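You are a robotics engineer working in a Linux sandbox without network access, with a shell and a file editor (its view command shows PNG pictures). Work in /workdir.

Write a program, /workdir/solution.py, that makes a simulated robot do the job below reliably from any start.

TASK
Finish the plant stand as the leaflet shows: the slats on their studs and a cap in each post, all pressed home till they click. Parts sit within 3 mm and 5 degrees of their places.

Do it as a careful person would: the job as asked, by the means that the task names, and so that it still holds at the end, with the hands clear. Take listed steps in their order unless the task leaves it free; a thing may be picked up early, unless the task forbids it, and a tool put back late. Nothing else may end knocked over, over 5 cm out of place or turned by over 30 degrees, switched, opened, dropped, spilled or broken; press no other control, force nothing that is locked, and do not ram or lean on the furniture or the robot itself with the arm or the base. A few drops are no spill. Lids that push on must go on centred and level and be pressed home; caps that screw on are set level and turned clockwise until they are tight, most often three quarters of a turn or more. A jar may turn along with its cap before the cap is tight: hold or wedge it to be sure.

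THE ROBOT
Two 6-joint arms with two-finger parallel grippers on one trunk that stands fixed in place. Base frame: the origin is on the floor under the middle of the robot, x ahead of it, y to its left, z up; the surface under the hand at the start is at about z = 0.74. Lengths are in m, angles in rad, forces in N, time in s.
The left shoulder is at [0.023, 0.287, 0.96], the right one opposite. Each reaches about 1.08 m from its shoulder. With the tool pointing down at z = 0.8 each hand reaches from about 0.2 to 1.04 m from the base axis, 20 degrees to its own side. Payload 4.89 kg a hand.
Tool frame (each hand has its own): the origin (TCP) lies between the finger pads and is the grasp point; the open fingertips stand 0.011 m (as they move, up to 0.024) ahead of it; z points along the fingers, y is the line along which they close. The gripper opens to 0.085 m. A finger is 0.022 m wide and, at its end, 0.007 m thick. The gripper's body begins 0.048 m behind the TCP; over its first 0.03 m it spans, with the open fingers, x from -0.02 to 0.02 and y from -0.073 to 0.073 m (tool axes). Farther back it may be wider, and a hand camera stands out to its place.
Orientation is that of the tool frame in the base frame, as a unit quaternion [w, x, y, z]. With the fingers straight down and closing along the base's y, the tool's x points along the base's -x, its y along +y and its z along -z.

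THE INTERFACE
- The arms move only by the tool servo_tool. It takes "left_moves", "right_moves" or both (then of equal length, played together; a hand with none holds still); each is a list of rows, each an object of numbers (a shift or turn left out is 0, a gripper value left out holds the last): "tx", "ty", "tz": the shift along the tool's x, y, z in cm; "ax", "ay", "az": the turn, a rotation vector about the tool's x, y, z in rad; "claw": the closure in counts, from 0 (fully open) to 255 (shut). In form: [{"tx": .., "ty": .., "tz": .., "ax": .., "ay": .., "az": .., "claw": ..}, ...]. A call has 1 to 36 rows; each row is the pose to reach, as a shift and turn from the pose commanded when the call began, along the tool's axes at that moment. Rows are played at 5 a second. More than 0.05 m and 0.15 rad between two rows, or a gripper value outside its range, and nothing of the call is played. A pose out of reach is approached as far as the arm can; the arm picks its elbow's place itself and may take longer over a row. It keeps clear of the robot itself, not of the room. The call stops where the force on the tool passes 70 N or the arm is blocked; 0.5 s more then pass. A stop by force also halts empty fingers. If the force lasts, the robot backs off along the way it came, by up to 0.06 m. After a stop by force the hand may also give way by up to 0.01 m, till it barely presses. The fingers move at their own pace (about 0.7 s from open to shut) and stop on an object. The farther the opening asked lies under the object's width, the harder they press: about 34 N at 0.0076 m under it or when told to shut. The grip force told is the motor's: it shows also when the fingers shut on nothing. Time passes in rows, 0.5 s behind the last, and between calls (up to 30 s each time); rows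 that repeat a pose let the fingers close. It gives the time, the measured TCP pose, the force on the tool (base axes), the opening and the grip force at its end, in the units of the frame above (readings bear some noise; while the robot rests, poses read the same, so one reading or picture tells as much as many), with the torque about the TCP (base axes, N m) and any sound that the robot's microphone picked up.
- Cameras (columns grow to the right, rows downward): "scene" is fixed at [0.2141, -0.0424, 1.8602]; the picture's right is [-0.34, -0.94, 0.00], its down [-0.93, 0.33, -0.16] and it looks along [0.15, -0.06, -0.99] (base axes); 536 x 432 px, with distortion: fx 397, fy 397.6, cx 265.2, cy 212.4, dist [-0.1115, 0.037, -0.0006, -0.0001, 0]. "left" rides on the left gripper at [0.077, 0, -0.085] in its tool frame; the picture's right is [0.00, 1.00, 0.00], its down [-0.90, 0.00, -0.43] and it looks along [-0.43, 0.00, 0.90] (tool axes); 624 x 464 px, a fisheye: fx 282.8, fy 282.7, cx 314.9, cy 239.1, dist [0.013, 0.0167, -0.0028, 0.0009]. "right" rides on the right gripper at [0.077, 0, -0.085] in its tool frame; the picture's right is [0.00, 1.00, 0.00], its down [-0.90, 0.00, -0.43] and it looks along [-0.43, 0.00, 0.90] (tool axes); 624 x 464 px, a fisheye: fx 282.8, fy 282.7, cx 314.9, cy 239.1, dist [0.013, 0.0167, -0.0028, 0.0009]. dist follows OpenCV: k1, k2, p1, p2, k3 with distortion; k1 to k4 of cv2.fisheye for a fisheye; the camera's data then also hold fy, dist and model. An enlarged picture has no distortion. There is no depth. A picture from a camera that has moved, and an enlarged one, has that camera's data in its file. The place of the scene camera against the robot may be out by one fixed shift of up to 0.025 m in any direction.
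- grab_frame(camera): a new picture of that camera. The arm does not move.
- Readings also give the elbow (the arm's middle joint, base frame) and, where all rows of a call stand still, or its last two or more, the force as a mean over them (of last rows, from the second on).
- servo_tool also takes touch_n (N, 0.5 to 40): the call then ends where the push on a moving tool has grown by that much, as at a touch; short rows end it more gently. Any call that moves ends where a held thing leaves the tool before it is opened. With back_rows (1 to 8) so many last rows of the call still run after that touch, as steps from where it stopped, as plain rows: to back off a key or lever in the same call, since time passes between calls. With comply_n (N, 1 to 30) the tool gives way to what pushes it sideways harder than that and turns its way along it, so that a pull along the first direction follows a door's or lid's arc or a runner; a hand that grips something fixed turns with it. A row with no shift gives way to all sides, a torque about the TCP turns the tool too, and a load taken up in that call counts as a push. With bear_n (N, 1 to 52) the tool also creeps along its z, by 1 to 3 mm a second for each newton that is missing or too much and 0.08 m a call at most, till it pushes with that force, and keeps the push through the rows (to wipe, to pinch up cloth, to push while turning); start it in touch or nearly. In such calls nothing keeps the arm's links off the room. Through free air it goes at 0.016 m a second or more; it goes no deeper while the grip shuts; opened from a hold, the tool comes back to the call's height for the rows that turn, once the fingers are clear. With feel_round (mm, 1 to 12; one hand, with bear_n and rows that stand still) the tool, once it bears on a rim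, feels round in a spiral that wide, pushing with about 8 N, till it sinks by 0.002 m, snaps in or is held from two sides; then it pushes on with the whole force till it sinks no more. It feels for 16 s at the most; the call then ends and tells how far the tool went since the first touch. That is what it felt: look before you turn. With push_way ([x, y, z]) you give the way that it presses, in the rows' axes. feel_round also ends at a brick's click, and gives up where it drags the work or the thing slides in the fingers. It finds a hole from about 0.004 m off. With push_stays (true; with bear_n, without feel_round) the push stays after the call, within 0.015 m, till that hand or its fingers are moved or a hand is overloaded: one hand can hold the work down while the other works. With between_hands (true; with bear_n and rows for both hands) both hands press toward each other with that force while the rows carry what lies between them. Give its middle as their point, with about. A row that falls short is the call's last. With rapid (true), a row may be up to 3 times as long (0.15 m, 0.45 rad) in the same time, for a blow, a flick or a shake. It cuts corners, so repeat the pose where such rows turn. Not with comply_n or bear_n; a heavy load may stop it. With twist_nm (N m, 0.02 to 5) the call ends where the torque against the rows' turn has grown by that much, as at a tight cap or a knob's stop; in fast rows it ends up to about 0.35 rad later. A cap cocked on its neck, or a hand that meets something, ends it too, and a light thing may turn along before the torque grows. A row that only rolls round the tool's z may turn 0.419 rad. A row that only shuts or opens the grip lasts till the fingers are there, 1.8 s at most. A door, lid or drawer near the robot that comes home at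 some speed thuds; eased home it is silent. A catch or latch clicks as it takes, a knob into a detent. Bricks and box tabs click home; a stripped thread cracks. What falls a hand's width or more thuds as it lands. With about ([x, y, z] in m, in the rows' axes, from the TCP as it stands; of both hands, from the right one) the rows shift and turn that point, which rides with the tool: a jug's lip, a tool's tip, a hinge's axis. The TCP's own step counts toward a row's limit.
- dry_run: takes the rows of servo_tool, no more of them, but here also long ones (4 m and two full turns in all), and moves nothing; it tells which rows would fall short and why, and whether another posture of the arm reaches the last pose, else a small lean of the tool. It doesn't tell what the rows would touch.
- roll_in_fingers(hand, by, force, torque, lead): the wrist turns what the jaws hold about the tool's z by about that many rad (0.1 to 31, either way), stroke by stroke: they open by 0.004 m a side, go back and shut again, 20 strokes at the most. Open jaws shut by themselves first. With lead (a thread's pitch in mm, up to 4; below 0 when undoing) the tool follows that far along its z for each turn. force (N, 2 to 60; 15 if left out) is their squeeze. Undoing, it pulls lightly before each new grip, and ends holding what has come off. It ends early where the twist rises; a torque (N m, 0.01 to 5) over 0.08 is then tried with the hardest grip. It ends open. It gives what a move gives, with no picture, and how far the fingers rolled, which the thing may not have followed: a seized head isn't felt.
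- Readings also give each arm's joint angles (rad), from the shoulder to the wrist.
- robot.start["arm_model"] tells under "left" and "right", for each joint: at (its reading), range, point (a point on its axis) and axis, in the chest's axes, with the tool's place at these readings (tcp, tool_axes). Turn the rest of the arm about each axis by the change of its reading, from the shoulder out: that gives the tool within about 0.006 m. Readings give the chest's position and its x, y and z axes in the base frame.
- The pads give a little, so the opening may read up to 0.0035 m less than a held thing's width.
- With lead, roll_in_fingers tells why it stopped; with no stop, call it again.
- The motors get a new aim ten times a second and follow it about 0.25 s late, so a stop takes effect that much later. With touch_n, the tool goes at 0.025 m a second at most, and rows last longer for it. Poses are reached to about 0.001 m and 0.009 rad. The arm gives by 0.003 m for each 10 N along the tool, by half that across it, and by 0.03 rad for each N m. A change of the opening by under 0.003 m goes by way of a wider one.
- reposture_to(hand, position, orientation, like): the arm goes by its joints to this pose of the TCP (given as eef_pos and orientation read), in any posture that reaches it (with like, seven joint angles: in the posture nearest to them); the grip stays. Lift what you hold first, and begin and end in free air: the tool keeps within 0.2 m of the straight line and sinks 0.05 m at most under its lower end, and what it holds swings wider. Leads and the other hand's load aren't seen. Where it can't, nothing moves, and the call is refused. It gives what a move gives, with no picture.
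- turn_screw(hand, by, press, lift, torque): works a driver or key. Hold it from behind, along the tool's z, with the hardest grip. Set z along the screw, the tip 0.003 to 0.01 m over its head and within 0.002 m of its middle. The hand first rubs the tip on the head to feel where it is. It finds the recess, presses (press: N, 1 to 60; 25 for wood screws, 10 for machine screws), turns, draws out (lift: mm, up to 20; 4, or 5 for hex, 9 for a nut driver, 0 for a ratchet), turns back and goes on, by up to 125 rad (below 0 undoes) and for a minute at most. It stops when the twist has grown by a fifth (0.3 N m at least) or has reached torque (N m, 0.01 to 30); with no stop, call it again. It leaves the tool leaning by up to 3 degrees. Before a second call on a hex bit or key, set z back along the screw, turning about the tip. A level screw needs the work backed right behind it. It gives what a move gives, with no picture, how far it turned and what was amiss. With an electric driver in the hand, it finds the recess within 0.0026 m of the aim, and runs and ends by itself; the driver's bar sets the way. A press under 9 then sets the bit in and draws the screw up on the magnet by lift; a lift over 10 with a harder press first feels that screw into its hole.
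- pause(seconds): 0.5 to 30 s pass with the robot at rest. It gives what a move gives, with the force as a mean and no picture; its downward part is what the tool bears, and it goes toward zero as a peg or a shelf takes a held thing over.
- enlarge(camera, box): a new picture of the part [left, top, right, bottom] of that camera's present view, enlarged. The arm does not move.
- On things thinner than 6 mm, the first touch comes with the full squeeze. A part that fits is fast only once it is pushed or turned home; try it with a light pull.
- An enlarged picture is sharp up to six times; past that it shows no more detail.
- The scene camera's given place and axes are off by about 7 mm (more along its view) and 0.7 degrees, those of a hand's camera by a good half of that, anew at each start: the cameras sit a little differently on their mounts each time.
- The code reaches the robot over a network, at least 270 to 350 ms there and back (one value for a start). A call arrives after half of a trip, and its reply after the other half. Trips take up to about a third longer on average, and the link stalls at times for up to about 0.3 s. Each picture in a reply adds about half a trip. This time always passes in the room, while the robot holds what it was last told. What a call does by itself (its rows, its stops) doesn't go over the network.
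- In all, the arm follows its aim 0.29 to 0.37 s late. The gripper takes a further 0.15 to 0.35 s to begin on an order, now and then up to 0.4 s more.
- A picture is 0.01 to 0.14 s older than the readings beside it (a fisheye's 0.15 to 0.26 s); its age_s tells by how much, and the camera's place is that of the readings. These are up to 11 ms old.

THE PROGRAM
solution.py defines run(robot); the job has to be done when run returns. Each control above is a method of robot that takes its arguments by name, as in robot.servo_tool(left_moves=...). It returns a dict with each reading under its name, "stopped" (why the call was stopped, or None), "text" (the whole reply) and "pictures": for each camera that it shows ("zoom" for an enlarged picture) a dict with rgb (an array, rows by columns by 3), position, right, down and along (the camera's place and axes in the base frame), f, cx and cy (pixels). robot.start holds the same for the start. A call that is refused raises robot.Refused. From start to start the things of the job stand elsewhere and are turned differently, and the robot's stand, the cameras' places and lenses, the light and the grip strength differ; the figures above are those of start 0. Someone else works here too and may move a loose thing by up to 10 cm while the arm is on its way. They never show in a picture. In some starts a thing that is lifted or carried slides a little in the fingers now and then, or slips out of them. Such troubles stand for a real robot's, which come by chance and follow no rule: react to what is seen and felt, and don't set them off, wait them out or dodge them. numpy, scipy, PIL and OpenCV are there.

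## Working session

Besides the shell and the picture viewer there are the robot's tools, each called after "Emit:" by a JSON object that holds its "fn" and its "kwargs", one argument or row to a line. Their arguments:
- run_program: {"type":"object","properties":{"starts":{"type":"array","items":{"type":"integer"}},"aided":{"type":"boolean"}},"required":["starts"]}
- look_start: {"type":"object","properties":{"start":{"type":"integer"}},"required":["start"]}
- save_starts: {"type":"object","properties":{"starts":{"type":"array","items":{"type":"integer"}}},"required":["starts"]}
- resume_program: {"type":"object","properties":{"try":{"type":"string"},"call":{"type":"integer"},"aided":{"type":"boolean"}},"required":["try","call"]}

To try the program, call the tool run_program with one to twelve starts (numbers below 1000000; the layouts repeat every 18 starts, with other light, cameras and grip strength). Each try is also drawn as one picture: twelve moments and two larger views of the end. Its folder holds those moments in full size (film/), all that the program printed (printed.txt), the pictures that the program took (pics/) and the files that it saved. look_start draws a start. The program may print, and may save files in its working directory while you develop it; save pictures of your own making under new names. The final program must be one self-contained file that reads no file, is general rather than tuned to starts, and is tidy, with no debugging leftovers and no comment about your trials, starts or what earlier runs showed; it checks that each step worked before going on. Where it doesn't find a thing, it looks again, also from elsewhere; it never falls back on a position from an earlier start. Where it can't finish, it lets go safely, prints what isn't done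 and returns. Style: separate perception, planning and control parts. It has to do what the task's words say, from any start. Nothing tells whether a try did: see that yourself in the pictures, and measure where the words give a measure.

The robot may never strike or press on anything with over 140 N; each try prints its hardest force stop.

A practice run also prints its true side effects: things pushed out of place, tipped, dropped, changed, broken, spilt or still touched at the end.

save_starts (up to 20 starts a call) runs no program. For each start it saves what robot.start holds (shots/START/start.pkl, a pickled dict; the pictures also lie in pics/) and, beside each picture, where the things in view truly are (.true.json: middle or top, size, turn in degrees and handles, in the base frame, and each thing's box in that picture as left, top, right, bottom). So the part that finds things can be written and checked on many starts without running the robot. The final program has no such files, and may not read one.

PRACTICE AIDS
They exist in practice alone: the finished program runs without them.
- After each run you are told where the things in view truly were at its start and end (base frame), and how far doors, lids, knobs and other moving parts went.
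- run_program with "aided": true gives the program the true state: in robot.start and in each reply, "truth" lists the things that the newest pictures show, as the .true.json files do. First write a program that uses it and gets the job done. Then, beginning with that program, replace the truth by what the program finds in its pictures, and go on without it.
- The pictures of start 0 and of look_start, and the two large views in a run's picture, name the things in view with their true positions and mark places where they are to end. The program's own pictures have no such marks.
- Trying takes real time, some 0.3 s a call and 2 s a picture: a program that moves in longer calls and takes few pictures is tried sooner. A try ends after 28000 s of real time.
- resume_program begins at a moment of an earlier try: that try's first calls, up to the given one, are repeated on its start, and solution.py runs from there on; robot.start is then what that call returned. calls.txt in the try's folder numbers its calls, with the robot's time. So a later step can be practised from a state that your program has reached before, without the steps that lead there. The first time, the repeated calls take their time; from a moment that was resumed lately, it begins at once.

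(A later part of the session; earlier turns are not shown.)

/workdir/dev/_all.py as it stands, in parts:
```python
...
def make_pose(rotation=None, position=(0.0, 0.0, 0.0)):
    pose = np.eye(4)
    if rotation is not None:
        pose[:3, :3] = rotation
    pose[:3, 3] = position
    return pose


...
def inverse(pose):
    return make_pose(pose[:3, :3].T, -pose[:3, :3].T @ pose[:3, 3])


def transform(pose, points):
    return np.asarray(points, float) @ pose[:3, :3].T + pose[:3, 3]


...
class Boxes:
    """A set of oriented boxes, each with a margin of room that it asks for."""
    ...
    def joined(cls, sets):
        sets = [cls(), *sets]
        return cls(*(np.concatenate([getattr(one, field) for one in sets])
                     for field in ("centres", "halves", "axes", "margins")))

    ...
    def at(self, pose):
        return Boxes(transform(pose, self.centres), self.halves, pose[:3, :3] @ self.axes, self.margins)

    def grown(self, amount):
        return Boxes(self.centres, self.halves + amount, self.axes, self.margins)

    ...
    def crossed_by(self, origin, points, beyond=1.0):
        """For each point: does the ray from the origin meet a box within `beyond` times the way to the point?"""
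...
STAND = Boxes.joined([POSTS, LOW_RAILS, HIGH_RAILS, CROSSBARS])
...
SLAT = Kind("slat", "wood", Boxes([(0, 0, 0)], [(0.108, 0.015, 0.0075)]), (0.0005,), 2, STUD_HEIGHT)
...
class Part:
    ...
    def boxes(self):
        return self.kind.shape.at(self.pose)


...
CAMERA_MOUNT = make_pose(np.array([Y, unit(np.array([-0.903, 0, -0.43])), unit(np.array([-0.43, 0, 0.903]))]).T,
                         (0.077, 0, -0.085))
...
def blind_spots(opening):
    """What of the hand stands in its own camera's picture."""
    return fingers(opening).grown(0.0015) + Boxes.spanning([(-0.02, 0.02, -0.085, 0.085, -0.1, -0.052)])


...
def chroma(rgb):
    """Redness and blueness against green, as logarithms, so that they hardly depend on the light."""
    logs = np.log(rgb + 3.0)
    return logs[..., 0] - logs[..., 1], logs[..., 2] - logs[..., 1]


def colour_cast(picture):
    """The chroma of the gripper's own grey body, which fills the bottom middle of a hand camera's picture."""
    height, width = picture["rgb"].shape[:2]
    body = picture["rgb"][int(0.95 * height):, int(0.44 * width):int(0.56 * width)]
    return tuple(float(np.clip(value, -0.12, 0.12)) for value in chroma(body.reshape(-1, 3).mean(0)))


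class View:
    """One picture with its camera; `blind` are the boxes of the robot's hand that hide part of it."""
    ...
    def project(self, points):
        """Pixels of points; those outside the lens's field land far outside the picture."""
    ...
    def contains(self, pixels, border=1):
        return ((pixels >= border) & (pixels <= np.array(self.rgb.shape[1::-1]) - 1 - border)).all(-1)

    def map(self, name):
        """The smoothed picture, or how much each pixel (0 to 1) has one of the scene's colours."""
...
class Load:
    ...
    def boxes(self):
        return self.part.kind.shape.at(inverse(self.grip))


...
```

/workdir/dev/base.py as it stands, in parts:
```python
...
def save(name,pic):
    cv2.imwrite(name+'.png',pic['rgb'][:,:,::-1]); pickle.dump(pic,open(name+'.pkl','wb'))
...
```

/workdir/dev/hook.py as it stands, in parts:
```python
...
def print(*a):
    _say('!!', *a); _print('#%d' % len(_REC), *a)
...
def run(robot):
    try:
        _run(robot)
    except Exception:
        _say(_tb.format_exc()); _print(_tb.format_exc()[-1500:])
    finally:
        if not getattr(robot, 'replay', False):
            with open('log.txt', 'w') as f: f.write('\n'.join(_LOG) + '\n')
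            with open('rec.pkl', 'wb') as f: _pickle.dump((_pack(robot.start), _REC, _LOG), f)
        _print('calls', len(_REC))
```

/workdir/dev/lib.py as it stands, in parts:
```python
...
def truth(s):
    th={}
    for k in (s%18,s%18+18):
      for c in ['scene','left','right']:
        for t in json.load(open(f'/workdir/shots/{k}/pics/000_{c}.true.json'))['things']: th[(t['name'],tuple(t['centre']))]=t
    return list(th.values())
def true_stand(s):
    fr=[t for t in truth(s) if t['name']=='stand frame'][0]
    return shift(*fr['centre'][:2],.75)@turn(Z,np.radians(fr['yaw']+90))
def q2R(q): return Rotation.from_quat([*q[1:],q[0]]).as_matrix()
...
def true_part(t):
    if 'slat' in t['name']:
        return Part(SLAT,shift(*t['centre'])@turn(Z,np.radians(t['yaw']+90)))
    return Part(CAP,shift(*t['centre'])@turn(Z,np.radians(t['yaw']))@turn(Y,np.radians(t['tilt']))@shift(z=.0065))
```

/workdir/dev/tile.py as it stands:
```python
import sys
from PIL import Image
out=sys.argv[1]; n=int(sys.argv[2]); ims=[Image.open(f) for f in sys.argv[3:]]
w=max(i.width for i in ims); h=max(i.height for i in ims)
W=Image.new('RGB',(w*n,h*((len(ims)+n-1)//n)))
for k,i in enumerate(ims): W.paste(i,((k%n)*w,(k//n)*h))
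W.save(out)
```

Emit:
{"fn": "run_program", "kwargs": {
  "starts": [1,5,6,16],
  "aided": true
}}

```text
start 1: the program ran to its end; ended at 1055 s after 456 calls; force stops 0; side effects: none; picture: runs/009_start1/film.png
truly, at the start (base frame, m): wooden slat middle [0.852, 0.214, 0.757], turned 94.0 degrees; wooden slat middle [0.84, 0.3, 0.757], turned -90.0 degrees; wooden slat middle [0.73, 0.365, 0.757], turned -94.0 degrees; wooden slat middle [0.84, -0.255, 0.757], turned -90.0 degrees; wooden slat middle [0.84, -0.32, 0.757], turned -90.0 degrees; wooden slat middle [0.864, -0.448, 0.747], turned -87.0 degrees; square tube cap middle [0.644, -0.011, 0.761], turned 131.0 degrees; square tube cap middle [0.804, 0.44, 0.751], turned -47.0 degrees; square tube cap middle [0.627, 0.432, 0.751], turned 163.0 degrees; square tube cap middle [0.682, -0.089, 0.761], turned -24.0 degrees; square tube cap middle [0.613, -0.309, 0.751], turned 14.0 degrees; square tube cap middle [0.705, -0.436, 0.751], turned 31.0 degrees
truly, at the end (base frame, m): wooden slat middle [0.83, 0.028, 0.822], turned 90.0 degrees; wooden slat middle [0.83, 0.076, 0.823], turned -90.0 degrees; wooden slat middle [0.83, 0.123, 0.822], turned -90.0 degrees; wooden slat middle [0.83, -0.047, 0.883], turned -90.0 degrees; wooden slat middle [0.83, -0.141, 0.883], turned -90.0 degrees; wooden slat middle [0.83, -0.094, 0.883], turned -90.0 degrees; square tube cap middle [0.735, -0.01, 0.895], turned 90.0 degrees; square tube cap middle [0.925, 0.161, 0.835], turned -90.0 degrees; square tube cap middle [0.735, 0.16, 0.835], turned -180.0 degrees; square tube cap middle [0.925, -0.009, 0.895], turned 0.0 degrees; square tube cap middle [0.735, -0.18, 0.895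], turned 0.0 degrees; square tube cap middle [0.925, -0.179, 0.895], turned 91.0 degrees
truly, parts that move: fittings carton right bottom flap turns from 90 (shut) to 0 (open) degrees: -0 at the start, -0 to -0 on the way, -0 at the end; fittings carton right wall turns from 90 (shut) to 0 (open) degrees: 2 at the start, 2 to 2 on the way, 2 at the end; fittings carton back top flap turns from 90 (shut) to 0 (open) degrees: 0 at the start, 0 to 0 on the way, 0 at the end; fittings carton back bottom flap turns from 90 (shut) to 0 (open) degrees: 0 at the start, 0 to 0 on the way, 0 at the end; fittings carton back wall turns from 90 (shut) to 0 (open) degrees: 178 at the start, 178 to 178 on the way, 178 at the end; fittings carton right top flap turns from 90 (shut) to 0 (open) degrees: -0 at the start, -0 to -0 on the way, -0 at the end
#203 high slat 3: the fingers did not shut squarely on the slat
#456 [('low slat 3', True, False)]
calls 456

start 5: the program ran to its end; ended at 6899 s after 2132 calls; force stops 0; side effects: ps plug2 on the floor; picture: runs/009_start5/film.png
truly, at the start (base frame, m): wooden slat middle [0.49, 0.235, 0.757], turned -90.0 degrees; wooden slat middle [0.49, 0.3, 0.757], turned -90.0 degrees; wooden slat middle [0.49, 0.365, 0.757], turned -90.0 degrees; wooden slat middle [0.49, -0.255, 0.757], turned -90.0 degrees; wooden slat middle [0.481, -0.36, 0.757], turned -75.0 degrees; wooden slat middle [0.471, -0.439, 0.747], turned 89.0 degrees; square tube cap middle [0.299, 0.11, 0.761], turned -76.0 degrees; square tube cap middle [0.326, 0.056, 0.761], turned -178.0 degrees; square tube cap middle [0.353, 0.23, 0.761], turned -118.0 degrees; square tube cap middle [0.266, -0.173, 0.752], turned 98.0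 degrees; square tube cap middle [0.287, -0.47, 0.751], turned 74.0 degrees; square tube cap middle [0.261, -0.263, 0.752], turned -163.0 degrees; stand leaflet middle [0.774, -0.037, 0.873], turned -97.0 degrees; stand frame middle [0.48, -0.01, 0.823], turned -90.0 degrees
truly, at the end (base frame, m): wooden slat middle [0.49, 0.235, 0.757], turned -90.0 degrees; wooden slat middle [0.49, 0.3, 0.757], turned -90.0 degrees; wooden slat middle [0.49, 0.365, 0.757], turned -90.0 degrees; wooden slat middle [0.49, -0.252, 0.757], turned -90.0 degrees; wooden slat middle [0.481, -0.36, 0.757], turned -75.0 degrees; wooden slat middle [0.472, -0.282, 0.764], turned 90.0 degrees; square tube cap middle [0.575, 0.16, 0.835], turned -90.0 degrees; square tube cap middle [0.385, 0.16, 0.835], turned 179.0 degrees; square tube cap middle [0.558, 0.27, 0.762], turned 90.0 degrees; square tube cap middle [0.401, 0.267, 0.762], turned -89.0 degrees; square tube cap middle [0.261, -0.263, 0.752], turned -163.0 degrees; red tape gun middle [0.464, 0.564, 0.769], turned 10.0 degrees
truly, parts that move: fittings carton right top flap turns from 90 (shut) to 0 (open) degrees: -0 at the start, -0 to -0 on the way, -0 at the end; fittings carton right wall turns from 90 (shut) to 0 (open) degrees: 2 at the start, 2 to 2 on the way, 2 at the end; fittings carton back top flap turns from 90 (shut) to 0 (open) degrees: 0 at the start, 0 to 0 on the way, 0 at the end; fittings carton right bottom flap turns from 90 (shut) to 0 (open) degrees: -0 at the start, -0 to -0 on the way, -0 at the end; fittings carton back bottom flap turns from 90 (shut) to 0 (open) degrees: 0 at the start, 0 to 0 on the way, 0 at the end; fittings carton back wall turns from 90 (shut) to 0 (open) degrees: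 178 at the start, 178 to 178 on the way, 178 at the end
#68 low slat 1: the slat has left the fingers
#1252 cap 1: the cap has left the fingers
#2132 [('low slat 1', False, False), ('low slat 2', False, False), ('low slat 3', False, False), ('high slat 1', False, False), ('high slat 2', False, False), ('high slat 3', False, False), ('cap 3', False, False), ('cap 4', False, False), ('cap 5', False, False), ('cap 6', False, False)]
calls 2132

start 6: the program ran to its end; ended at 2296 s after 909 calls; force stops 0; side effects: none; picture: runs/009_start6/film.png
truly, at the start (base frame, m): wooden slat middle [0.902, 0.067, 0.757], turned -135.0 degrees; wooden slat middle [0.948, 0.113, 0.757], turned -135.0 degrees; wooden slat middle [0.971, 0.285, 0.747], turned 45.0 degrees; wooden slat middle [0.555, -0.279, 0.757], turned -135.0 degrees; wooden slat middle [0.509, -0.325, 0.757], turned -135.0 degrees; wooden slat middle [0.37, -0.349, 0.754], turned 54.0 degrees; square tube cap middle [0.813, 0.31, 0.752], turned -84.0 degrees; square tube cap middle [0.984, 0.2, 0.761], turned 31.0 degrees; square tube cap middle [0.679, 0.082, 0.761], turned -109.0 degrees; square tube cap middle [0.438, -0.127, 0.761], turned 31.0 degrees; square tube cap middle [0.431, -0.195, 0.761], turned -162.0 degrees; square tube cap middle [0.595, -0.032, 0.761], turned -50.0 degrees; stand frame middle [0.721, -0.099, 0.823], turned -135.0 degrees; stand leaflet middle [0.856, -0.383, 0.873], turned -141.0 degrees
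truly, at the end (base frame, m): wooden slat middle [0.747, -0.073, 0.822], turned -135.0 degrees; wooden slat middle [0.628, -0.192, 0.883], turned -135.0 degrees; wooden slat middle [0.815, -0.005, 0.822], turned 45.0 degrees; wooden slat middle [0.661, -0.159, 0.883], turned -135.0 degrees; wooden slat middle [0.694, -0.126, 0.883], turned -135.0 degrees; wooden slat middle [0.781, -0.039, 0.823], turned 45.0 degrees; square tube cap middle [0.813, 0.31, 0.752], turned -84.0 degrees; square tube cap middle [0.668, -0.286, 0.895], turned -45.0 degrees; square tube cap middle [0.908, -0.046, 0.835], turned -45.0 degrees; square tube cap middle [0.788, -0.166, 0.895], turned 45.0 degrees; square tube cap middle [0.654, -0.032, 0.895], turned -135.0 degrees; square tube cap middle [0.774, 0.088, 0.835], turned -45.0 degrees
truly, parts that move: fittings carton right bottom flap turns from 90 (shut) to 0 (open) degrees: -0 at the start, -0 to -0 on the way, -0 at the end; fittings carton right wall turns from 90 (shut) to 0 (open) degrees: 2 at the start, 2 to 2 on the way, 2 at the end; fittings carton back bottom flap turns from 90 (shut) to 0 (open) degrees: 0 at the start, 0 to 0 on the way, 0 at the end; fittings carton back top flap turns from 90 (shut) to 0 (open) degrees: 0 at the start, 0 to 0 on the way, 0 at the end; fittings carton right top flap turns from 90 (shut) to 0 (open) degrees: -0 at the start, -0 to -0 on the way, -0 at the end; fittings carton back wall turns from 90 (shut) to 0 (open) degrees: 178 at the start, 178 to 178 on the way, 178 at the end
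#112 low slat 3: the fingers met something on their way to the slat
#909 [('low slat 3', True, False), ('cap 6', False, False)]
calls 909

start 16: the program ran to its end; ended at 3119 s after 1092 calls; force stops 0; side effects: none; picture: runs/009_start16/film.png
truly, at the start (base frame, m): wooden slat middle [0.44, 0.235, 0.757], turned -90.0 degrees; wooden slat middle [0.44, 0.3, 0.757], turned -90.0 degrees; wooden slat middle [0.414, 0.397, 0.757], turned -90.0 degrees; wooden slat middle [0.44, -0.255, 0.757], turned -90.0 degrees; wooden slat middle [0.44, -0.32, 0.757], turned -90.0 degrees; wooden slat middle [0.44, -0.385, 0.757], turned -90.0 degrees; square tube cap middle [0.258, 0.154, 0.761], turned -98.0 degrees; square tube cap middle [0.211, 0.039, 0.752], turned 103.0 degrees; square tube cap middle [0.254, 0.36, 0.761], turned 172.0 degrees; square tube cap middle [0.219, 0.072, 0.752], turned -169.0 degrees; square tube cap middle [0.402, -0.443, 0.751], turned 40.0 degrees; square tube cap middle [0.248, -0.26, 0.761], turned -29.0 degrees; stand leaflet middle [0.733, -0.007, 0.873], turned -87.0 degrees; stand frame middle [0.43, -0.01, 0.823], turned -90.0 degrees; red tape gun middle [0.414, 0.564, 0.769], turned 10.0 degrees; stand parts board middle [0.405, -0.01, 0.745], turned -90.0 degrees
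truly, at the end (base frame, m): wooden slat middle [0.43, 0.027, 0.822], turned -90.0 degrees; wooden slat middle [0.43, 0.075, 0.823], turned -90.0 degrees; wooden slat middle [0.43, 0.123, 0.822], turned -90.0 degrees; wooden slat middle [0.44, -0.255, 0.757], turned -90.0 degrees; wooden slat middle [0.43, -0.048, 0.883], turned -90.0 degrees; wooden slat middle [0.43, -0.142, 0.883], turned -90.0 degrees; square tube cap middle [0.525, -0.18, 0.895], turned 180.0 degrees; square tube cap middle [0.211, 0.039, 0.752], turned 103.0 degrees; square tube cap middle [0.525, -0.01, 0.895], turned 180.0 degrees; square tube cap middle [0.219, 0.072, 0.752], turned -169.0 degrees; square tube cap middle [0.335, 0.16, 0.835], turned 90.0 degrees; square tube cap middle [0.525, 0.16, 0.835], turned 90.0 degrees; red tape gun middle [0.414, 0.564, 0.769], turned 10.0 degrees
truly, parts that move: fittings carton right top flap turns from 90 (shut) to 0 (open) degrees: -0 at the start, -0 to -0 on the way, -0 at the end; fittings carton right wall turns from 90 (shut) to 0 (open) degrees: 2 at the start, 2 to 2 on the way, 2 at the end; fittings carton right bottom flap turns from 90 (shut) to 0 (open) degrees: -0 at the start, -0 to -0 on the way, -0 at the end; fittings carton back top flap turns from 90 (shut) to 0 (open) degrees: 0 at the start, 0 to 0 on the way, 0 at the end; fittings carton back wall turns from 90 (shut) to 0 (open) degrees: 178 at the start, 178 to 178 on the way, 178 at the end; fittings carton back bottom flap turns from 90 (shut) to 0 (open) degrees: 0 at the start, 0 to 0 on the way, 0 at the end
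#1092 [('low slat 3', True, False), ('high slat 3', False, False), ('cap 4', False, False), ('cap 6', False, False)]
calls 1092
```

```bash
cd /workdir; ls runs/009_*; wc runs/009_*/log.txt; sed -n 1,140p runs/009_start1/log.txt | cut -c1-170
```

```text
runs/009_start1:
calls.txt
film
film.png
pics
printed.txt
solution.py

runs/009_start16:
calls.txt
film
film.png
pics
printed.txt
solution.py

runs/009_start5:
calls.txt
film
film.png
pics
printed.txt
solution.py

runs/009_start6:
calls.txt
film
film.png
pics
printed.txt
solution.pywc: 'runs/009_*/log.txt': No such file or directory
sed: can't read runs/009_start1/log.txt: No such file or directory
```

View /workdir/runs/009_start5/film.png

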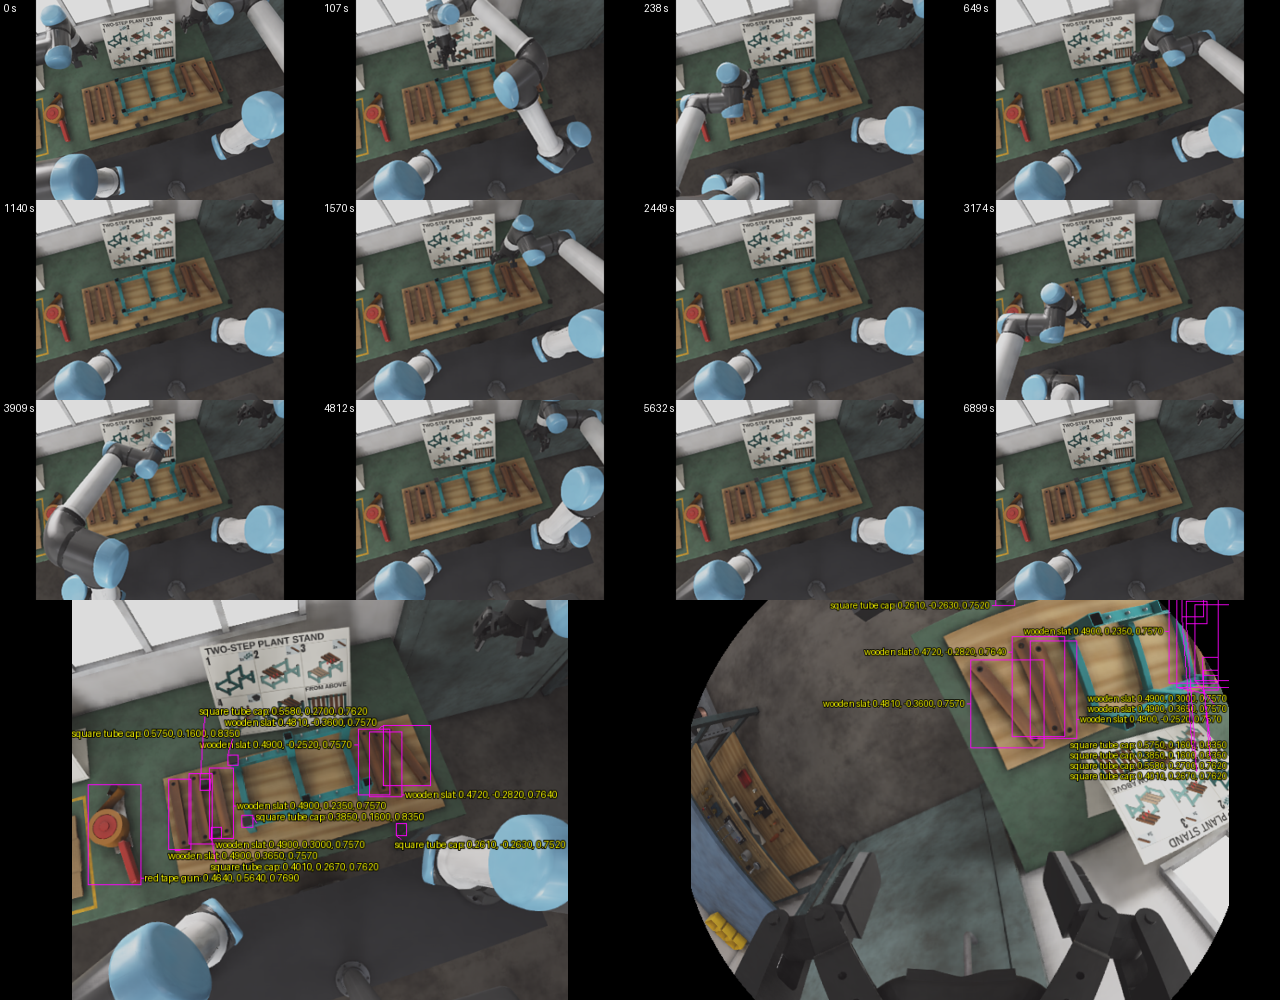

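```bash
cd /workdir; for r in runs/009_*; do echo $r $(ls $r/pics/*.png | wc -l) $(du -sh $r | cut -f1); done; ls runs/009_start5/pics/*.png | xargs -n1 basename | head -50 | tr '\n' ' '; sed -n 55,75p runs/009_start5/calls.txt | tr '\n' ';'
```

```text
runs/009_start1 92 40M
runs/009_start16 346 128M
runs/009_start5 819 303M
runs/009_start6 256 100M
000_left.png 000_right.png 000_scene.png 004_left.png 008_left.png 012_zoom.png 015_zoom.png 021_zoom.png 024_zoom.png 028_zoom.png 034_right.png 038_right.png 042_zoom.png 045_zoom.png 051_zoom.png 054_zoom.png 058_zoom.png 061_right.png 065_right.png 067_right.png 074_left.png 076_left.png 079_left.png 083_zoom.png 085_zoom.png 088_right.png 095_zoom.png 099_zoom.png 1002_right.png 1004_right.png 1006_right.png 1010_right.png 1013_left.png 1015_left.png 1017_left.png 1019_left.png 1023_right.png 1025_right.png 1027_right.png 1029_right.png 1032_left.png 1034_left.png 1036_left.png 1039_left.png 1042_right.png 1045_right.png 1047_right.png 104_left.png 1050_right.png 1053_left.png 55 153.2 s grab_frame;56 158.2 s servo_tool;57 158.6 s grab_frame;58 174.5 s servo_tool;59 178.2 s servo_tool;60 178.6 s enlarge;61 183.6 s servo_tool;62 183.9 s enlarge;63 191.9 s servo_tool;64 192.2 s grab_frame;65 196.4 s servo_tool;66 198.5 s servo_tool;67 200.7 s servo_tool;68 203.8 s servo_tool;69 205.7 s servo_tool;70 206.1 s enlarge;71 211.3 s servo_tool;72 213.1 s servo_tool;73 213.5 s enlarge;74 223.8 s servo_tool;75 225.2 s servo_tool;xargs: basename: terminated by signal 13
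```

```bash
cd /workdir/runs/009_start5/pics; python3 ../../../dev/tile.py /tmp/a.png 3 061_right.png 074_left.png 076_left.png 079_left.png 083_zoom.png 088_right.png 095_zoom.png 099_zoom.png 104_left.png
```

```text
(no output)
```

View /tmp/a.png

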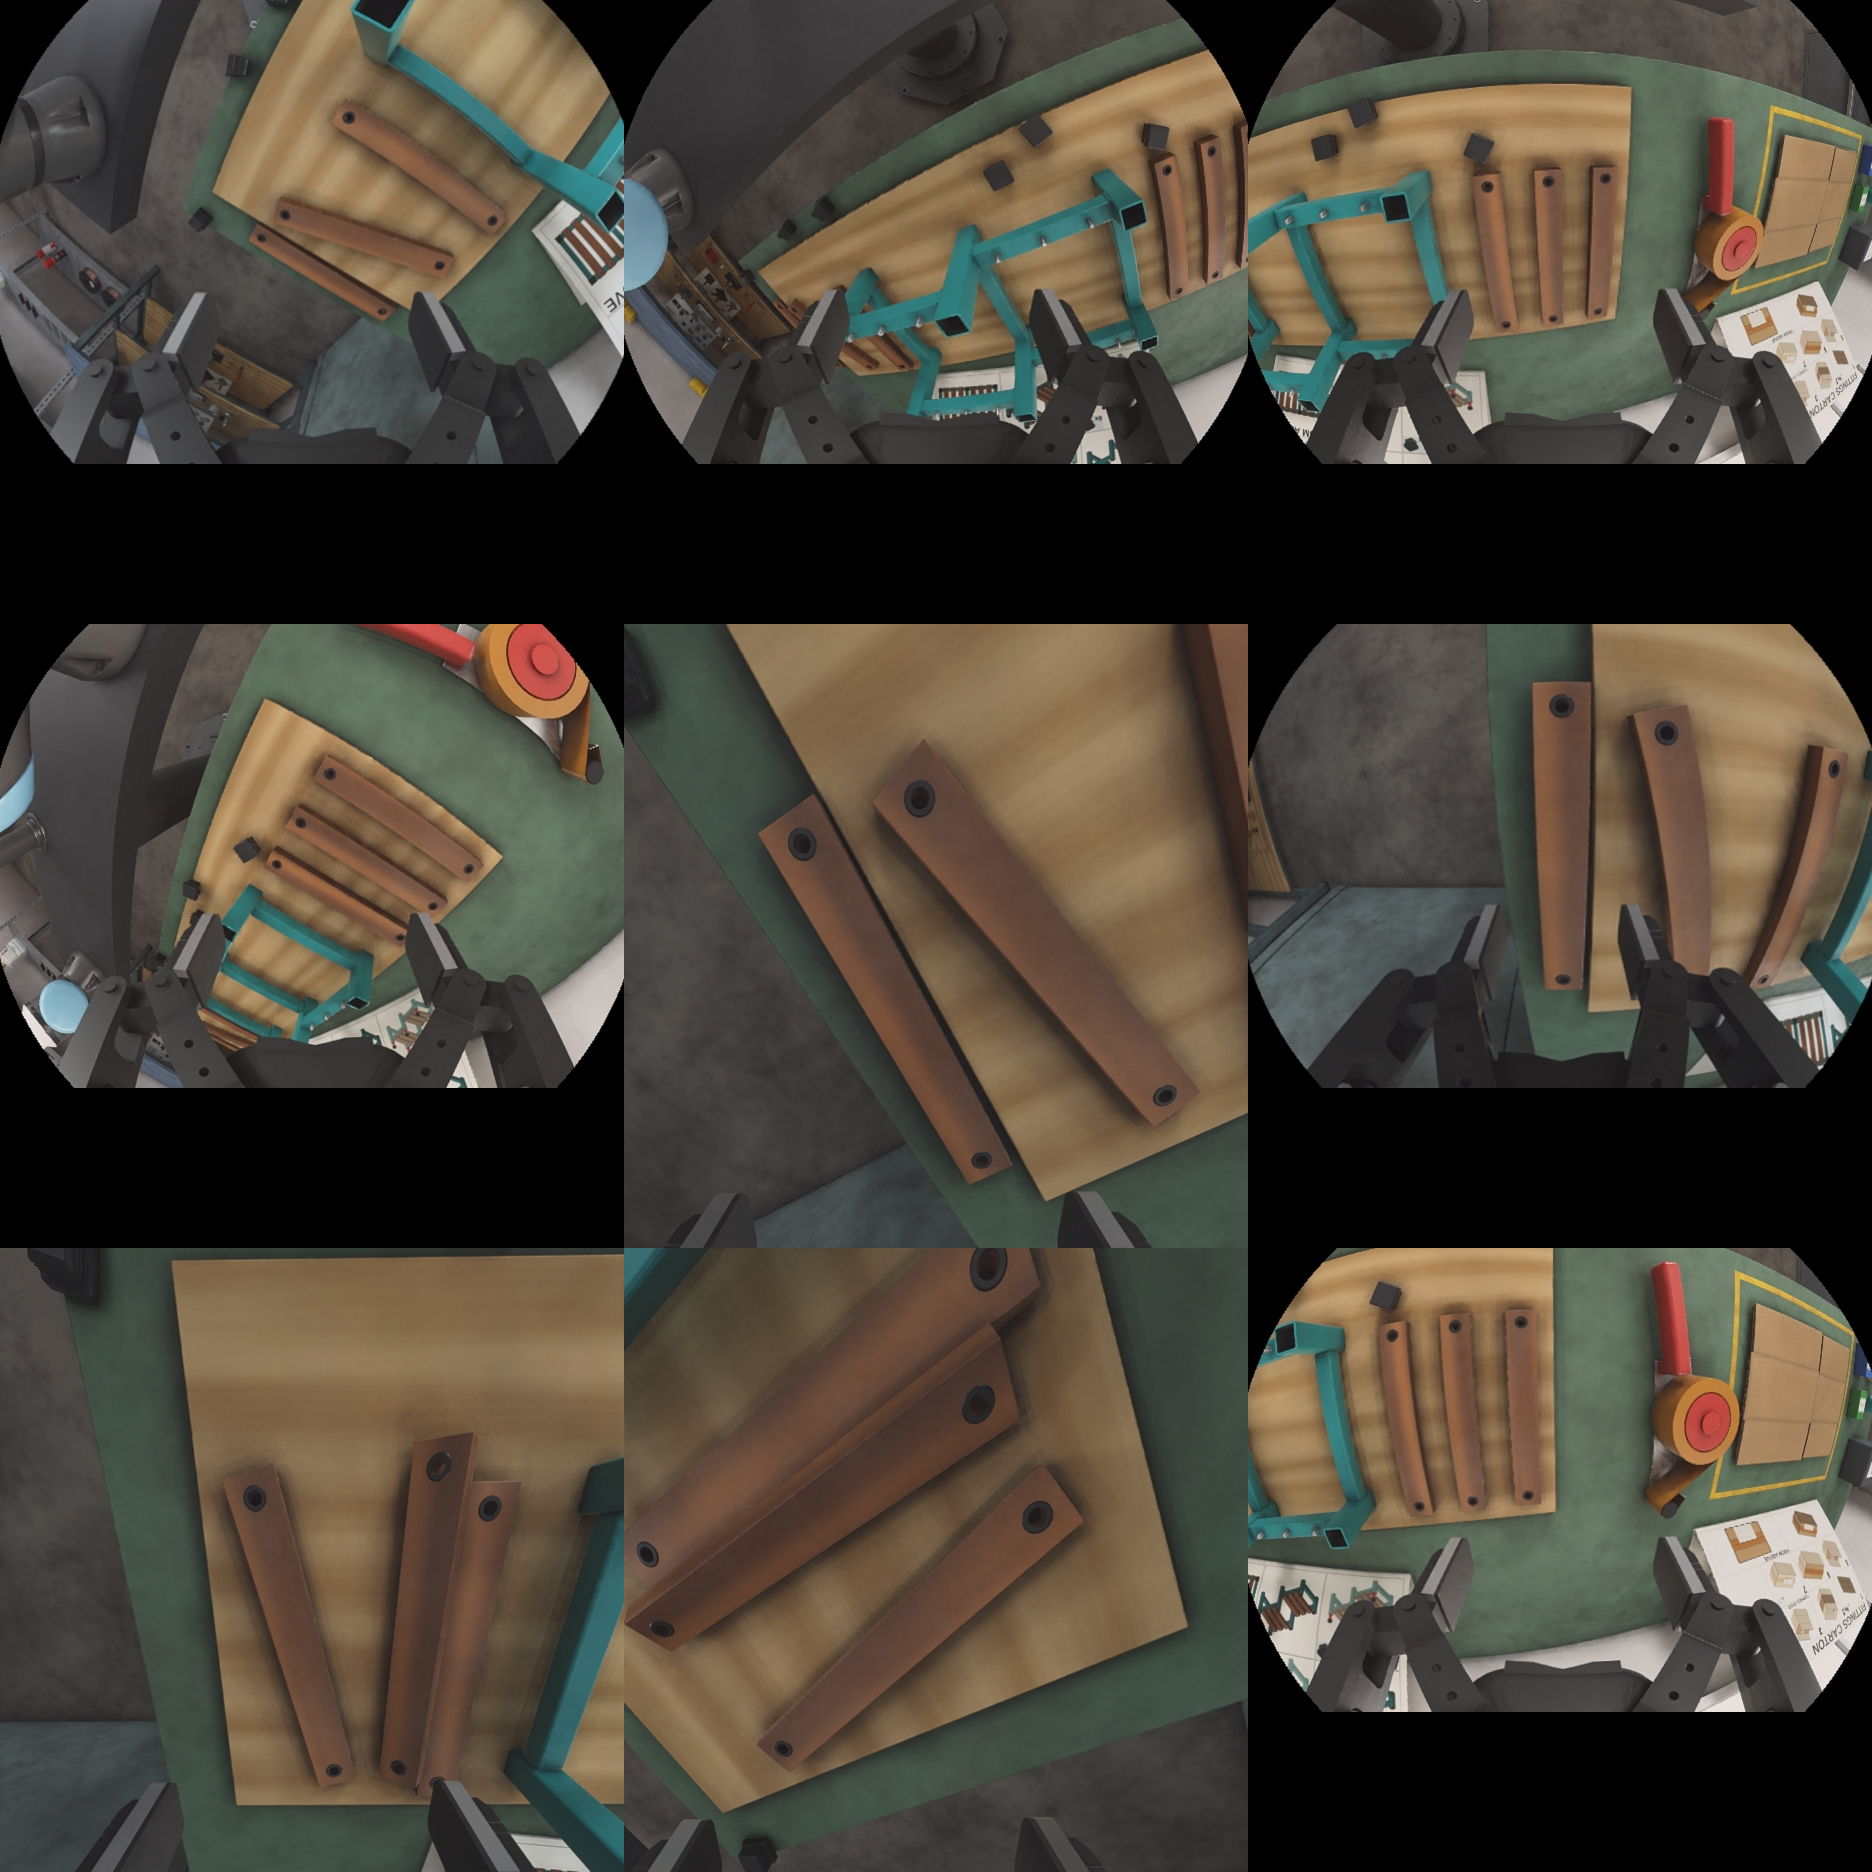

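```bash
cd /workdir; sed -i "s/if not getattr(robot, 'replay', False):/if type(robot).__name__ != 'Replay':/" dev/hook.py
cat runs/009_start5/pics/061_right.json | tr -d '\n ' ; echo; cat runs/009_start5/pics/083_zoom.json | tr -d '\n '; echo
cat > dev/c1.py <<'E'
from lib import *
# colour statistics of slat / board / bench / teal / cap in the start pictures
def samp(v,pts,hid):
    px=v.project(pts); ok=v.contains(px,6)&~(v.blind.grown(.004)+hid).crossed_by(v.origin,pts)
    if ok.sum()<8: return None
    sm=v.map('smooth'); p=np.round(px[ok]).astype(int); return sm[p[:,1],p[:,0]]
rng=np.random.default_rng(0)
for s in range(36):
    st=pickle.load(open(f'shots/{s}/start.pkl','rb')); T=truth(s); stand=true_stand(s)
    parts=[true_part(t) for t in T if 'slat' in t['name'] or 'cap' in t['name']]
    loose=Boxes.joined([p.boxes() for p in parts])
    for c in 'left','right':
        pic=st['pictures'][c]; tool=make_pose(q2R(st[c+'_orientation']),st[c+'_eef_pos'])
        v=View(pic,blind=blind_spots(.085).at(tool)); cast=colour_cast(pic)
        S=STAND.at(stand).grown(.008)
        sl=np.concatenate([transform(p.pose,rng.uniform(-1,1,(60,3))*(.08,.005,0)+(0,0,.0075)) for p in parts if p.kind is SLAT])
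        a=samp(v,sl,S)
        b=samp(v,transform(stand,rng.uniform(-1,1,(600,3))*(.15,.38,0)+(-.025*np.sign(stand[0,0]*stand[0,3]+stand[1,0]*stand[1,3]),0,0)),S+loose.grown(.008))
        def d(x):
            if x is None: return ' '*38
            r,bl=chroma(x); h=np.degrees(np.arctan2(-(bl-cast[1]),r-cast[0]))
            return 'r%.2f b%.2f G%3.0f hue %3.0f..%3.0f..%3.0f     '%(np.median(r),np.median(bl),np.median(x[:,1]),*np.percentile(h,[5,50,95]))
        print('%2d %-5s cast %5.2f %5.2f'%(s,c,*cast),'slat',d(a),'board',d(b))
E
python3 dev/c1.py
```

```text
{"position":[0.4084,-0.2275,1.0504],"right":[0.8509,0.4825,-0.2079],"down":[0.5197,-0.7157,0.4665],"along":[0.0763,-0.5051,-0.8598],"f":282.8,"cx":314.9,"cy":239.1,"fy":282.7,"dist":[0.013,0.0167,-0.0028,0.0009],"model":"fisheye","age_s":0.245}
{"position":[0.4211,-0.4111,0.9788],"right":[0.5003,0.8658,0.0014],"down":[0.7804,-0.4517,0.4323],"along":[0.3749,-0.2151,-0.9018],"f":423.6,"cx":284.1,"cy":483.9,"age_s":0.24}
 0 left  cast  0.05 -0.01 slat r0.33 b-0.27 G 97 hue  38.. 44.. 50      board r0.18 b-0.34 G143 hue  65.. 70.. 75     
 0 right cast  0.00  0.03 slat r0.29 b-0.27 G117 hue  41.. 46.. 50      board r0.14 b-0.31 G168 hue  62.. 70.. 75     
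 1 left  cast  0.02 -0.01 slat r0.27 b-0.28 G132 hue  40.. 46.. 51      board r0.13 b-0.33 G171 hue  65.. 71.. 84     
 1 right cast  0.06 -0.03 slat r0.30 b-0.27 G113 hue  40.. 47.. 51      board r0.14 b-0.34 G147 hue  66.. 76.. 98     
 2 left  cast  0.01  0.01 slat r0.26 b-0.27 G107 hue  40.. 45.. 59      board r0.14 b-0.32 G141 hue  64.. 70.. 74     
 2 right cast  0.02  0.01 slat r0.30 b-0.28 G111 hue  42.. 46.. 52      board r0.13 b-0.31 G161 hue  66.. 72.. 77     
 3 left  cast  0.01 -0.01 slat r0.29 b-0.26 G115 hue  36.. 43.. 49      board r0.15 b-0.33 G159 hue  61.. 67.. 75     
 3 right cast  0.04 -0.02 slat r0.31 b-0.26 G118 hue  36.. 41.. 49      board r0.15 b-0.33 G157 hue  59.. 71.. 84     
 4 left  cast  0.05 -0.01 slat r0.33 b-0.25 G 83 hue  37.. 42.. 47      board r0.20 b-0.37 G103 hue  57.. 68.. 72     
 4 right cast -0.01  0.01 slat r0.30 b-0.30 G100 hue  39.. 45.. 50      board r0.14 b-0.34 G143 hue  62.. 67.. 70     
 5 left  cast  0.04 -0.01 slat r0.36 b-0.27 G 82 hue  34.. 39.. 45      board r0.21 b-0.36 G116 hue  57.. 64.. 66     
 5 right cast  0.00  0.02 slat r0.30 b-0.24 G100 hue  34.. 42.. 46      board r0.16 b-0.31 G136 hue  60.. 65.. 70     
 6 left  cast -0.03  0.01 slat r0.19 b-0.21 G165 hue  40.. 45.. 55      board r0.03 b-0.25 G218 hue  68.. 77.. 92     
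 6 right cast  0.03 -0.03 slat r0.32 b-0.30 G102 hue  40.. 43.. 58      board r0.13 b-0.34 G180 hue  60.. 72.. 87     
 7 left  cast -0.01  0.07 slat r0.24 b-0.16 G142 hue  37.. 42.. 47      board r0.13 b-0.26 G190 hue  62.. 67.. 72     
 7 right cast  0.03  0.03 slat r0.29 b-0.24 G120 hue  40.. 45.. 60      board r0.16 b-0.28 G151 hue  61.. 68.. 75     
 8 left  cast  0.08 -0.01 slat r0.35 b-0.24 G 85 hue  35.. 39.. 48      board r0.20 b-0.30 G119 hue  63.. 68.. 73     
 8 right cast  0.05 -0.00 slat r0.27 b-0.28 G126 hue  40.. 52..147      board r0.13 b-0.28 G169 hue  64.. 74.. 90     
 9 left  cast  0.04  0.01 slat r0.29 b-0.26 G119 hue  42.. 46.. 53      board r0.13 b-0.30 G168 hue  68.. 74.. 87     
 9 right cast  0.04 -0.01 slat r0.27 b-0.27 G159 hue  42.. 48.. 56      board r0.11 b-0.29 G212 hue  65.. 76.. 87     
10 left  cast  0.03  0.00 slat r0.31 b-0.25 G111 hue  38.. 44..100      board r0.17 b-0.32 G154 hue  58.. 67.. 75     
10 right cast  0.08  0.01 slat r0.33 b-0.24 G127 hue  38.. 43.. 50      board r0.17 b-0.28 G173 hue  64.. 73.. 87     
11 left  cast  0.05 -0.04 slat r0.22 b-0.22 G161 hue  40.. 46.. 61      board r0.10 b-0.32 G191 hue  69.. 80..103     
11 right cast  0.09 -0.07 slat r0.38 b-0.36 G110 hue  40.. 44.. 49      board r0.17 b-0.35 G177 hue  62.. 74.. 93     
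12 left  cast  0.04 -0.00 slat r0.31 b-0.28 G 82 hue  43.. 46.. 50      board r0.16 b-0.33 G123 hue  67.. 71.. 75     
12 right cast  0.06 -0.03 slat r0.31 b-0.31 G121 hue  42.. 47.. 54      board r0.17 b-0.34 G157 hue  65.. 72.. 77     
13 left  cast  0.03 -0.01 slat r0.32 b-0.26 G 90 hue  36.. 41.. 46      board r0.17 b-0.31 G124 hue  61.. 67.. 71     
13 right cast  0.02 -0.02 slat r0.29 b-0.30 G114 hue  39.. 44.. 50      board r0.13 b-0.31 G157 hue  62.. 69.. 74     
14 left  cast  0.06 -0.05 slat r0.37 b-0.36 G113 hue  40.. 44.. 48      board r0.21 b-0.40 G161 hue  63.. 68.. 74     
14 right cast  0.09 -0.04 slat r0.38 b-0.34 G105 hue  41.. 46.. 51      board r0.21 b-0.38 G140 hue  63.. 71.. 78     
15 left  cast  0.02  0.02 slat r0.22 b-0.14 G134 hue  36.. 40.. 50      board r0.13 b-0.30 G166 hue  62.. 72.. 81     
15 right cast  0.05 -0.01 slat r0.31 b-0.29 G137 hue  42.. 48.. 54      board r0.13 b-0.32 G185 hue  66.. 75.. 86     
16 left  cast  0.03  0.04 slat r0.33 b-0.20 G 92 hue  35.. 39.. 47      board r0.19 b-0.31 G113 hue  59.. 65.. 68     
16 right cast  0.05  0.01 slat r0.31 b-0.23 G121 hue  39.. 43.. 46      board r0.19 b-0.31 G145 hue  60.. 67.. 71     
17 left  cast  0.06 -0.05 slat r0.37 b-0.32 G 90 hue  35.. 40.. 44      board r0.20 b-0.36 G135 hue  61.. 66.. 70     
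17 right cast  0.03 -0.03 slat r0.33 b-0.26 G 90 hue  34.. 38.. 47      board r0.16 b-0.33 G155 hue  62.. 68.. 74     
18 left  cast  0.05  0.01 slat r0.32 b-0.27 G123 hue  40.. 44.. 50      board r0.16 b-0.30 G170 hue  63.. 71.. 79     
18 right cast -0.02  0.04 slat r0.25 b-0.23 G142 hue  39.. 44.. 49      board r0.08 b-0.26 G197 hue  62.. 71.. 79     
19 left  cast -0.00  0.02 slat r0.25 b-0.23 G135 hue  42.. 45.. 50      board r0.13 b-0.29 G172 hue  63.. 69.. 75     
19 right cast  0.05 -0.01 slat r0.33 b-0.30 G123 hue  42.. 47.. 49      board r0.18 b-0.33 G174 hue  63.. 69.. 77     
20 left  cast  0.11 -0.05 slat r0.39 b-0.31 G 86 hue  38.. 43.. 49      board r0.24 b-0.37 G118 hue  62.. 68.. 72     
20 right cast  0.07 -0.04 slat r0.34 b-0.29 G102 hue  40.. 44.. 48      board r0.21 b-0.36 G123 hue  61.. 68.. 75     
21 left  cast -0.02  0.01 slat r0.24 b-0.25 G138 hue  40.. 46.. 57      board r0.05 b-0.25 G190 hue  68.. 77.. 96     
21 right cast  0.02  0.00 slat r0.20 b-0.22 G170 hue  44.. 56.. 98      board r0.02 b-0.17 G211 hue  68.. 88..143     
22 left  cast  0.05 -0.04 slat r0.35 b-0.29 G 87 hue  38.. 41.. 49      board r0.19 b-0.39 G126 hue  63.. 68.. 72     
22 right cast  0.04 -0.05 slat r0.31 b-0.31 G111 hue  39.. 46.. 69      board r0.16 b-0.37 G165 hue  64.. 70.. 75     
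23 left  cast  0.03 -0.02 slat r0.32 b-0.25 G106 hue  36.. 40.. 47      board r0.19 b-0.36 G138 hue  61.. 66.. 68     
23 right cast  0.05 -0.03 slat r0.30 b-0.28 G113 hue  37.. 47..103      board r0.19 b-0.35 G149 hue  61.. 67.. 75     
24 left  cast  0.01 -0.06 slat r0.25 b-0.22 G151 hue  27.. 34.. 43      board r0.11 b-0.30 G197 hue  59.. 69.. 82     
24 right cast  0.05 -0.06 slat r0.34 b-0.32 G109 hue  38.. 44.. 52      board r0.14 b-0.32 G163 hue  62.. 72.. 96     
25 left  cast  0.01 -0.01 slat r0.31 b-0.23 G108 hue  31.. 36.. 42      board r0.19 b-0.32 G140 hue  57.. 61.. 63     
25 right cast  0.03  0.01 slat r0.30 b-0.24 G125 hue  37.. 43.. 47      board r0.15 b-0.29 G165 hue  61.. 69.. 75     
26 left  cast  0.02 -0.01 slat r0.36 b-0.27 G 62 hue  32.. 37.. 47      board r0.17 b-0.31 G107 hue  57.. 64.. 68     
26 right cast -0.01  0.02 slat r0.29 b-0.25 G111 hue  36.. 42.. 46      board r0.12 b-0.29 G162 hue  60.. 67.. 72     
27 left  cast  0.08 -0.05 slat r0.32 b-0.32 G 85 hue  42.. 53..131      board r0.20 b-0.38 G133 hue  66.. 71.. 77     
27 right cast  0.05 -0.02 slat r0.33 b-0.30 G111 hue  40.. 45.. 53      board r0.17 b-0.35 G147 hue  64.. 71.. 79     
28 left  cast  0.03  0.02 slat r0.31 b-0.28 G111 hue  41.. 47.. 50      board r0.16 b-0.31 G155 hue  65.. 69.. 74     
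28 right cast  0.08 -0.01 slat r0.33 b-0.31 G 92 hue  43.. 50.. 56      board r0.17 b-0.34 G124 hue  68.. 74.. 81     
29 left  cast  0.03 -0.01 slat r0.21 b-0.25 G155 hue  44.. 48.. 62      board r0.11 b-0.31 G192 hue  68.. 77..103     
29 right cast  0.05 -0.02 slat r0.32 b-0.32 G115 hue  41.. 46.. 53      board r0.12 b-0.34 G178 hue  66.. 77.. 97     
30 left  cast  0.03  0.01 slat r0.32 b-0.28 G102 hue  37.. 44.. 51      board r0.16 b-0.31 G132 hue  63.. 68.. 71     
30 right cast  0.04  0.00 slat r0.31 b-0.28 G 98 hue  38.. 46.. 50      board r0.16 b-0.31 G133 hue  63.. 70.. 75     
31 left  cast  0.05  0.00 slat r0.34 b-0.24 G100 hue  38.. 43.. 48      board r0.20 b-0.34 G133 hue  60.. 66.. 69     
31 right cast  0.03 -0.02 slat r0.35 b-0.24 G 98 hue  31.. 35.. 43      board r0.21 b-0.34 G141 hue  56.. 61.. 67     
32 left  cast -0.04  0.02 slat r0.22 b-0.20 G118 hue  35.. 41.. 47      board r0.10 b-0.29 G156 hue  62.. 67.. 73     
32 right cast  0.05 -0.05 slat r0.31 b-0.30 G128 hue  40.. 44.. 51      board r0.14 b-0.33 G169 hue  61.. 71.. 81     
33 left  cast -0.00  0.06 slat r0.18 b-0.07 G127 hue  32.. 36.. 46      board r0.11 b-0.24 G159 hue  63.. 70.. 77     
33 right cast  0.02  0.03 slat r0.25 b-0.16 G132 hue  36.. 40.. 49      board r0.13 b-0.26 G188 hue  57.. 71.. 82     
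34 left  cast  0.00  0.03 slat r0.28 b-0.20 G130 hue  36.. 39.. 47      board r0.15 b-0.28 G174 hue  60.. 65.. 68     
34 right cast  0.04 -0.01 slat r0.30 b-0.23 G130 hue  32.. 39.. 45      board r0.17 b-0.29 G167 hue  60.. 66.. 70     
35 left  cast  0.05 -0.04 slat r0.31 b-0.31 G113 hue  39.. 46.. 51      board r0.12 b-0.32 G161 hue  66.. 76.. 91     
35 right cast  0.01 -0.02 slat r0.28 b-0.29 G139 hue  40.. 45.. 53      board r0.10 b-0.29 G184 hue  61.. 74.. 85     
```

```bash
cd /workdir; cat >> dev/lib.py <<'E'
from PIL import Image
def load_pic(f):
    p=json.load(open(f[:-4]+'.json')); p['rgb']=np.array(Image.open(f).convert('RGB')); return p
def run_pics(run):
    return sorted(glob.glob(f'/workdir/runs/{run}/pics/*.png'),key=lambda f:int(os.path.basename(f).split('_')[0]))
def mkview(f,mount=np.zeros(6),cast=(0,0),opening=.085):
    p=load_pic(f); tool=View(p).reported@inverse(CAMERA_MOUNT)
    return View(p,mount,cast,blind_spots(opening).at(tool))
def show_maps(v,names):
    return np.hstack([v.rgb]+[np.dstack([(v.map(n)*255).astype(np.uint8)]*3) for n in names])
E
cat > dev/c2.py <<'E'
from lib import *
P='/workdir/runs/009_start5/pics/'
cast={c:colour_cast(load_pic(P+f'000_{c}.png')) for c in ('left','right')}; print(cast)
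rows=[]
for f in '076_left','079_left','061_right':
    v=mkview(P+f+'.png',cast=cast[f[4:]]); print(colour_cast(load_pic(P+f+'.png')))
    rows.append(show_maps(v,['wood','black']))
Image.fromarray(np.vstack(rows)).save('/tmp/a.png')
E
python3 dev/c2.py
```

```text
{'left': (0.04203468582465675, -0.011785826896092644), 'right': (0.0020278862605911385, 0.02180721630707705)}
(0.03971969871050529, -0.007787787368009447)
(0.05315187854687764, -0.01621023220018447)
(0.012158441381472151, 0.015831362579947772)
```

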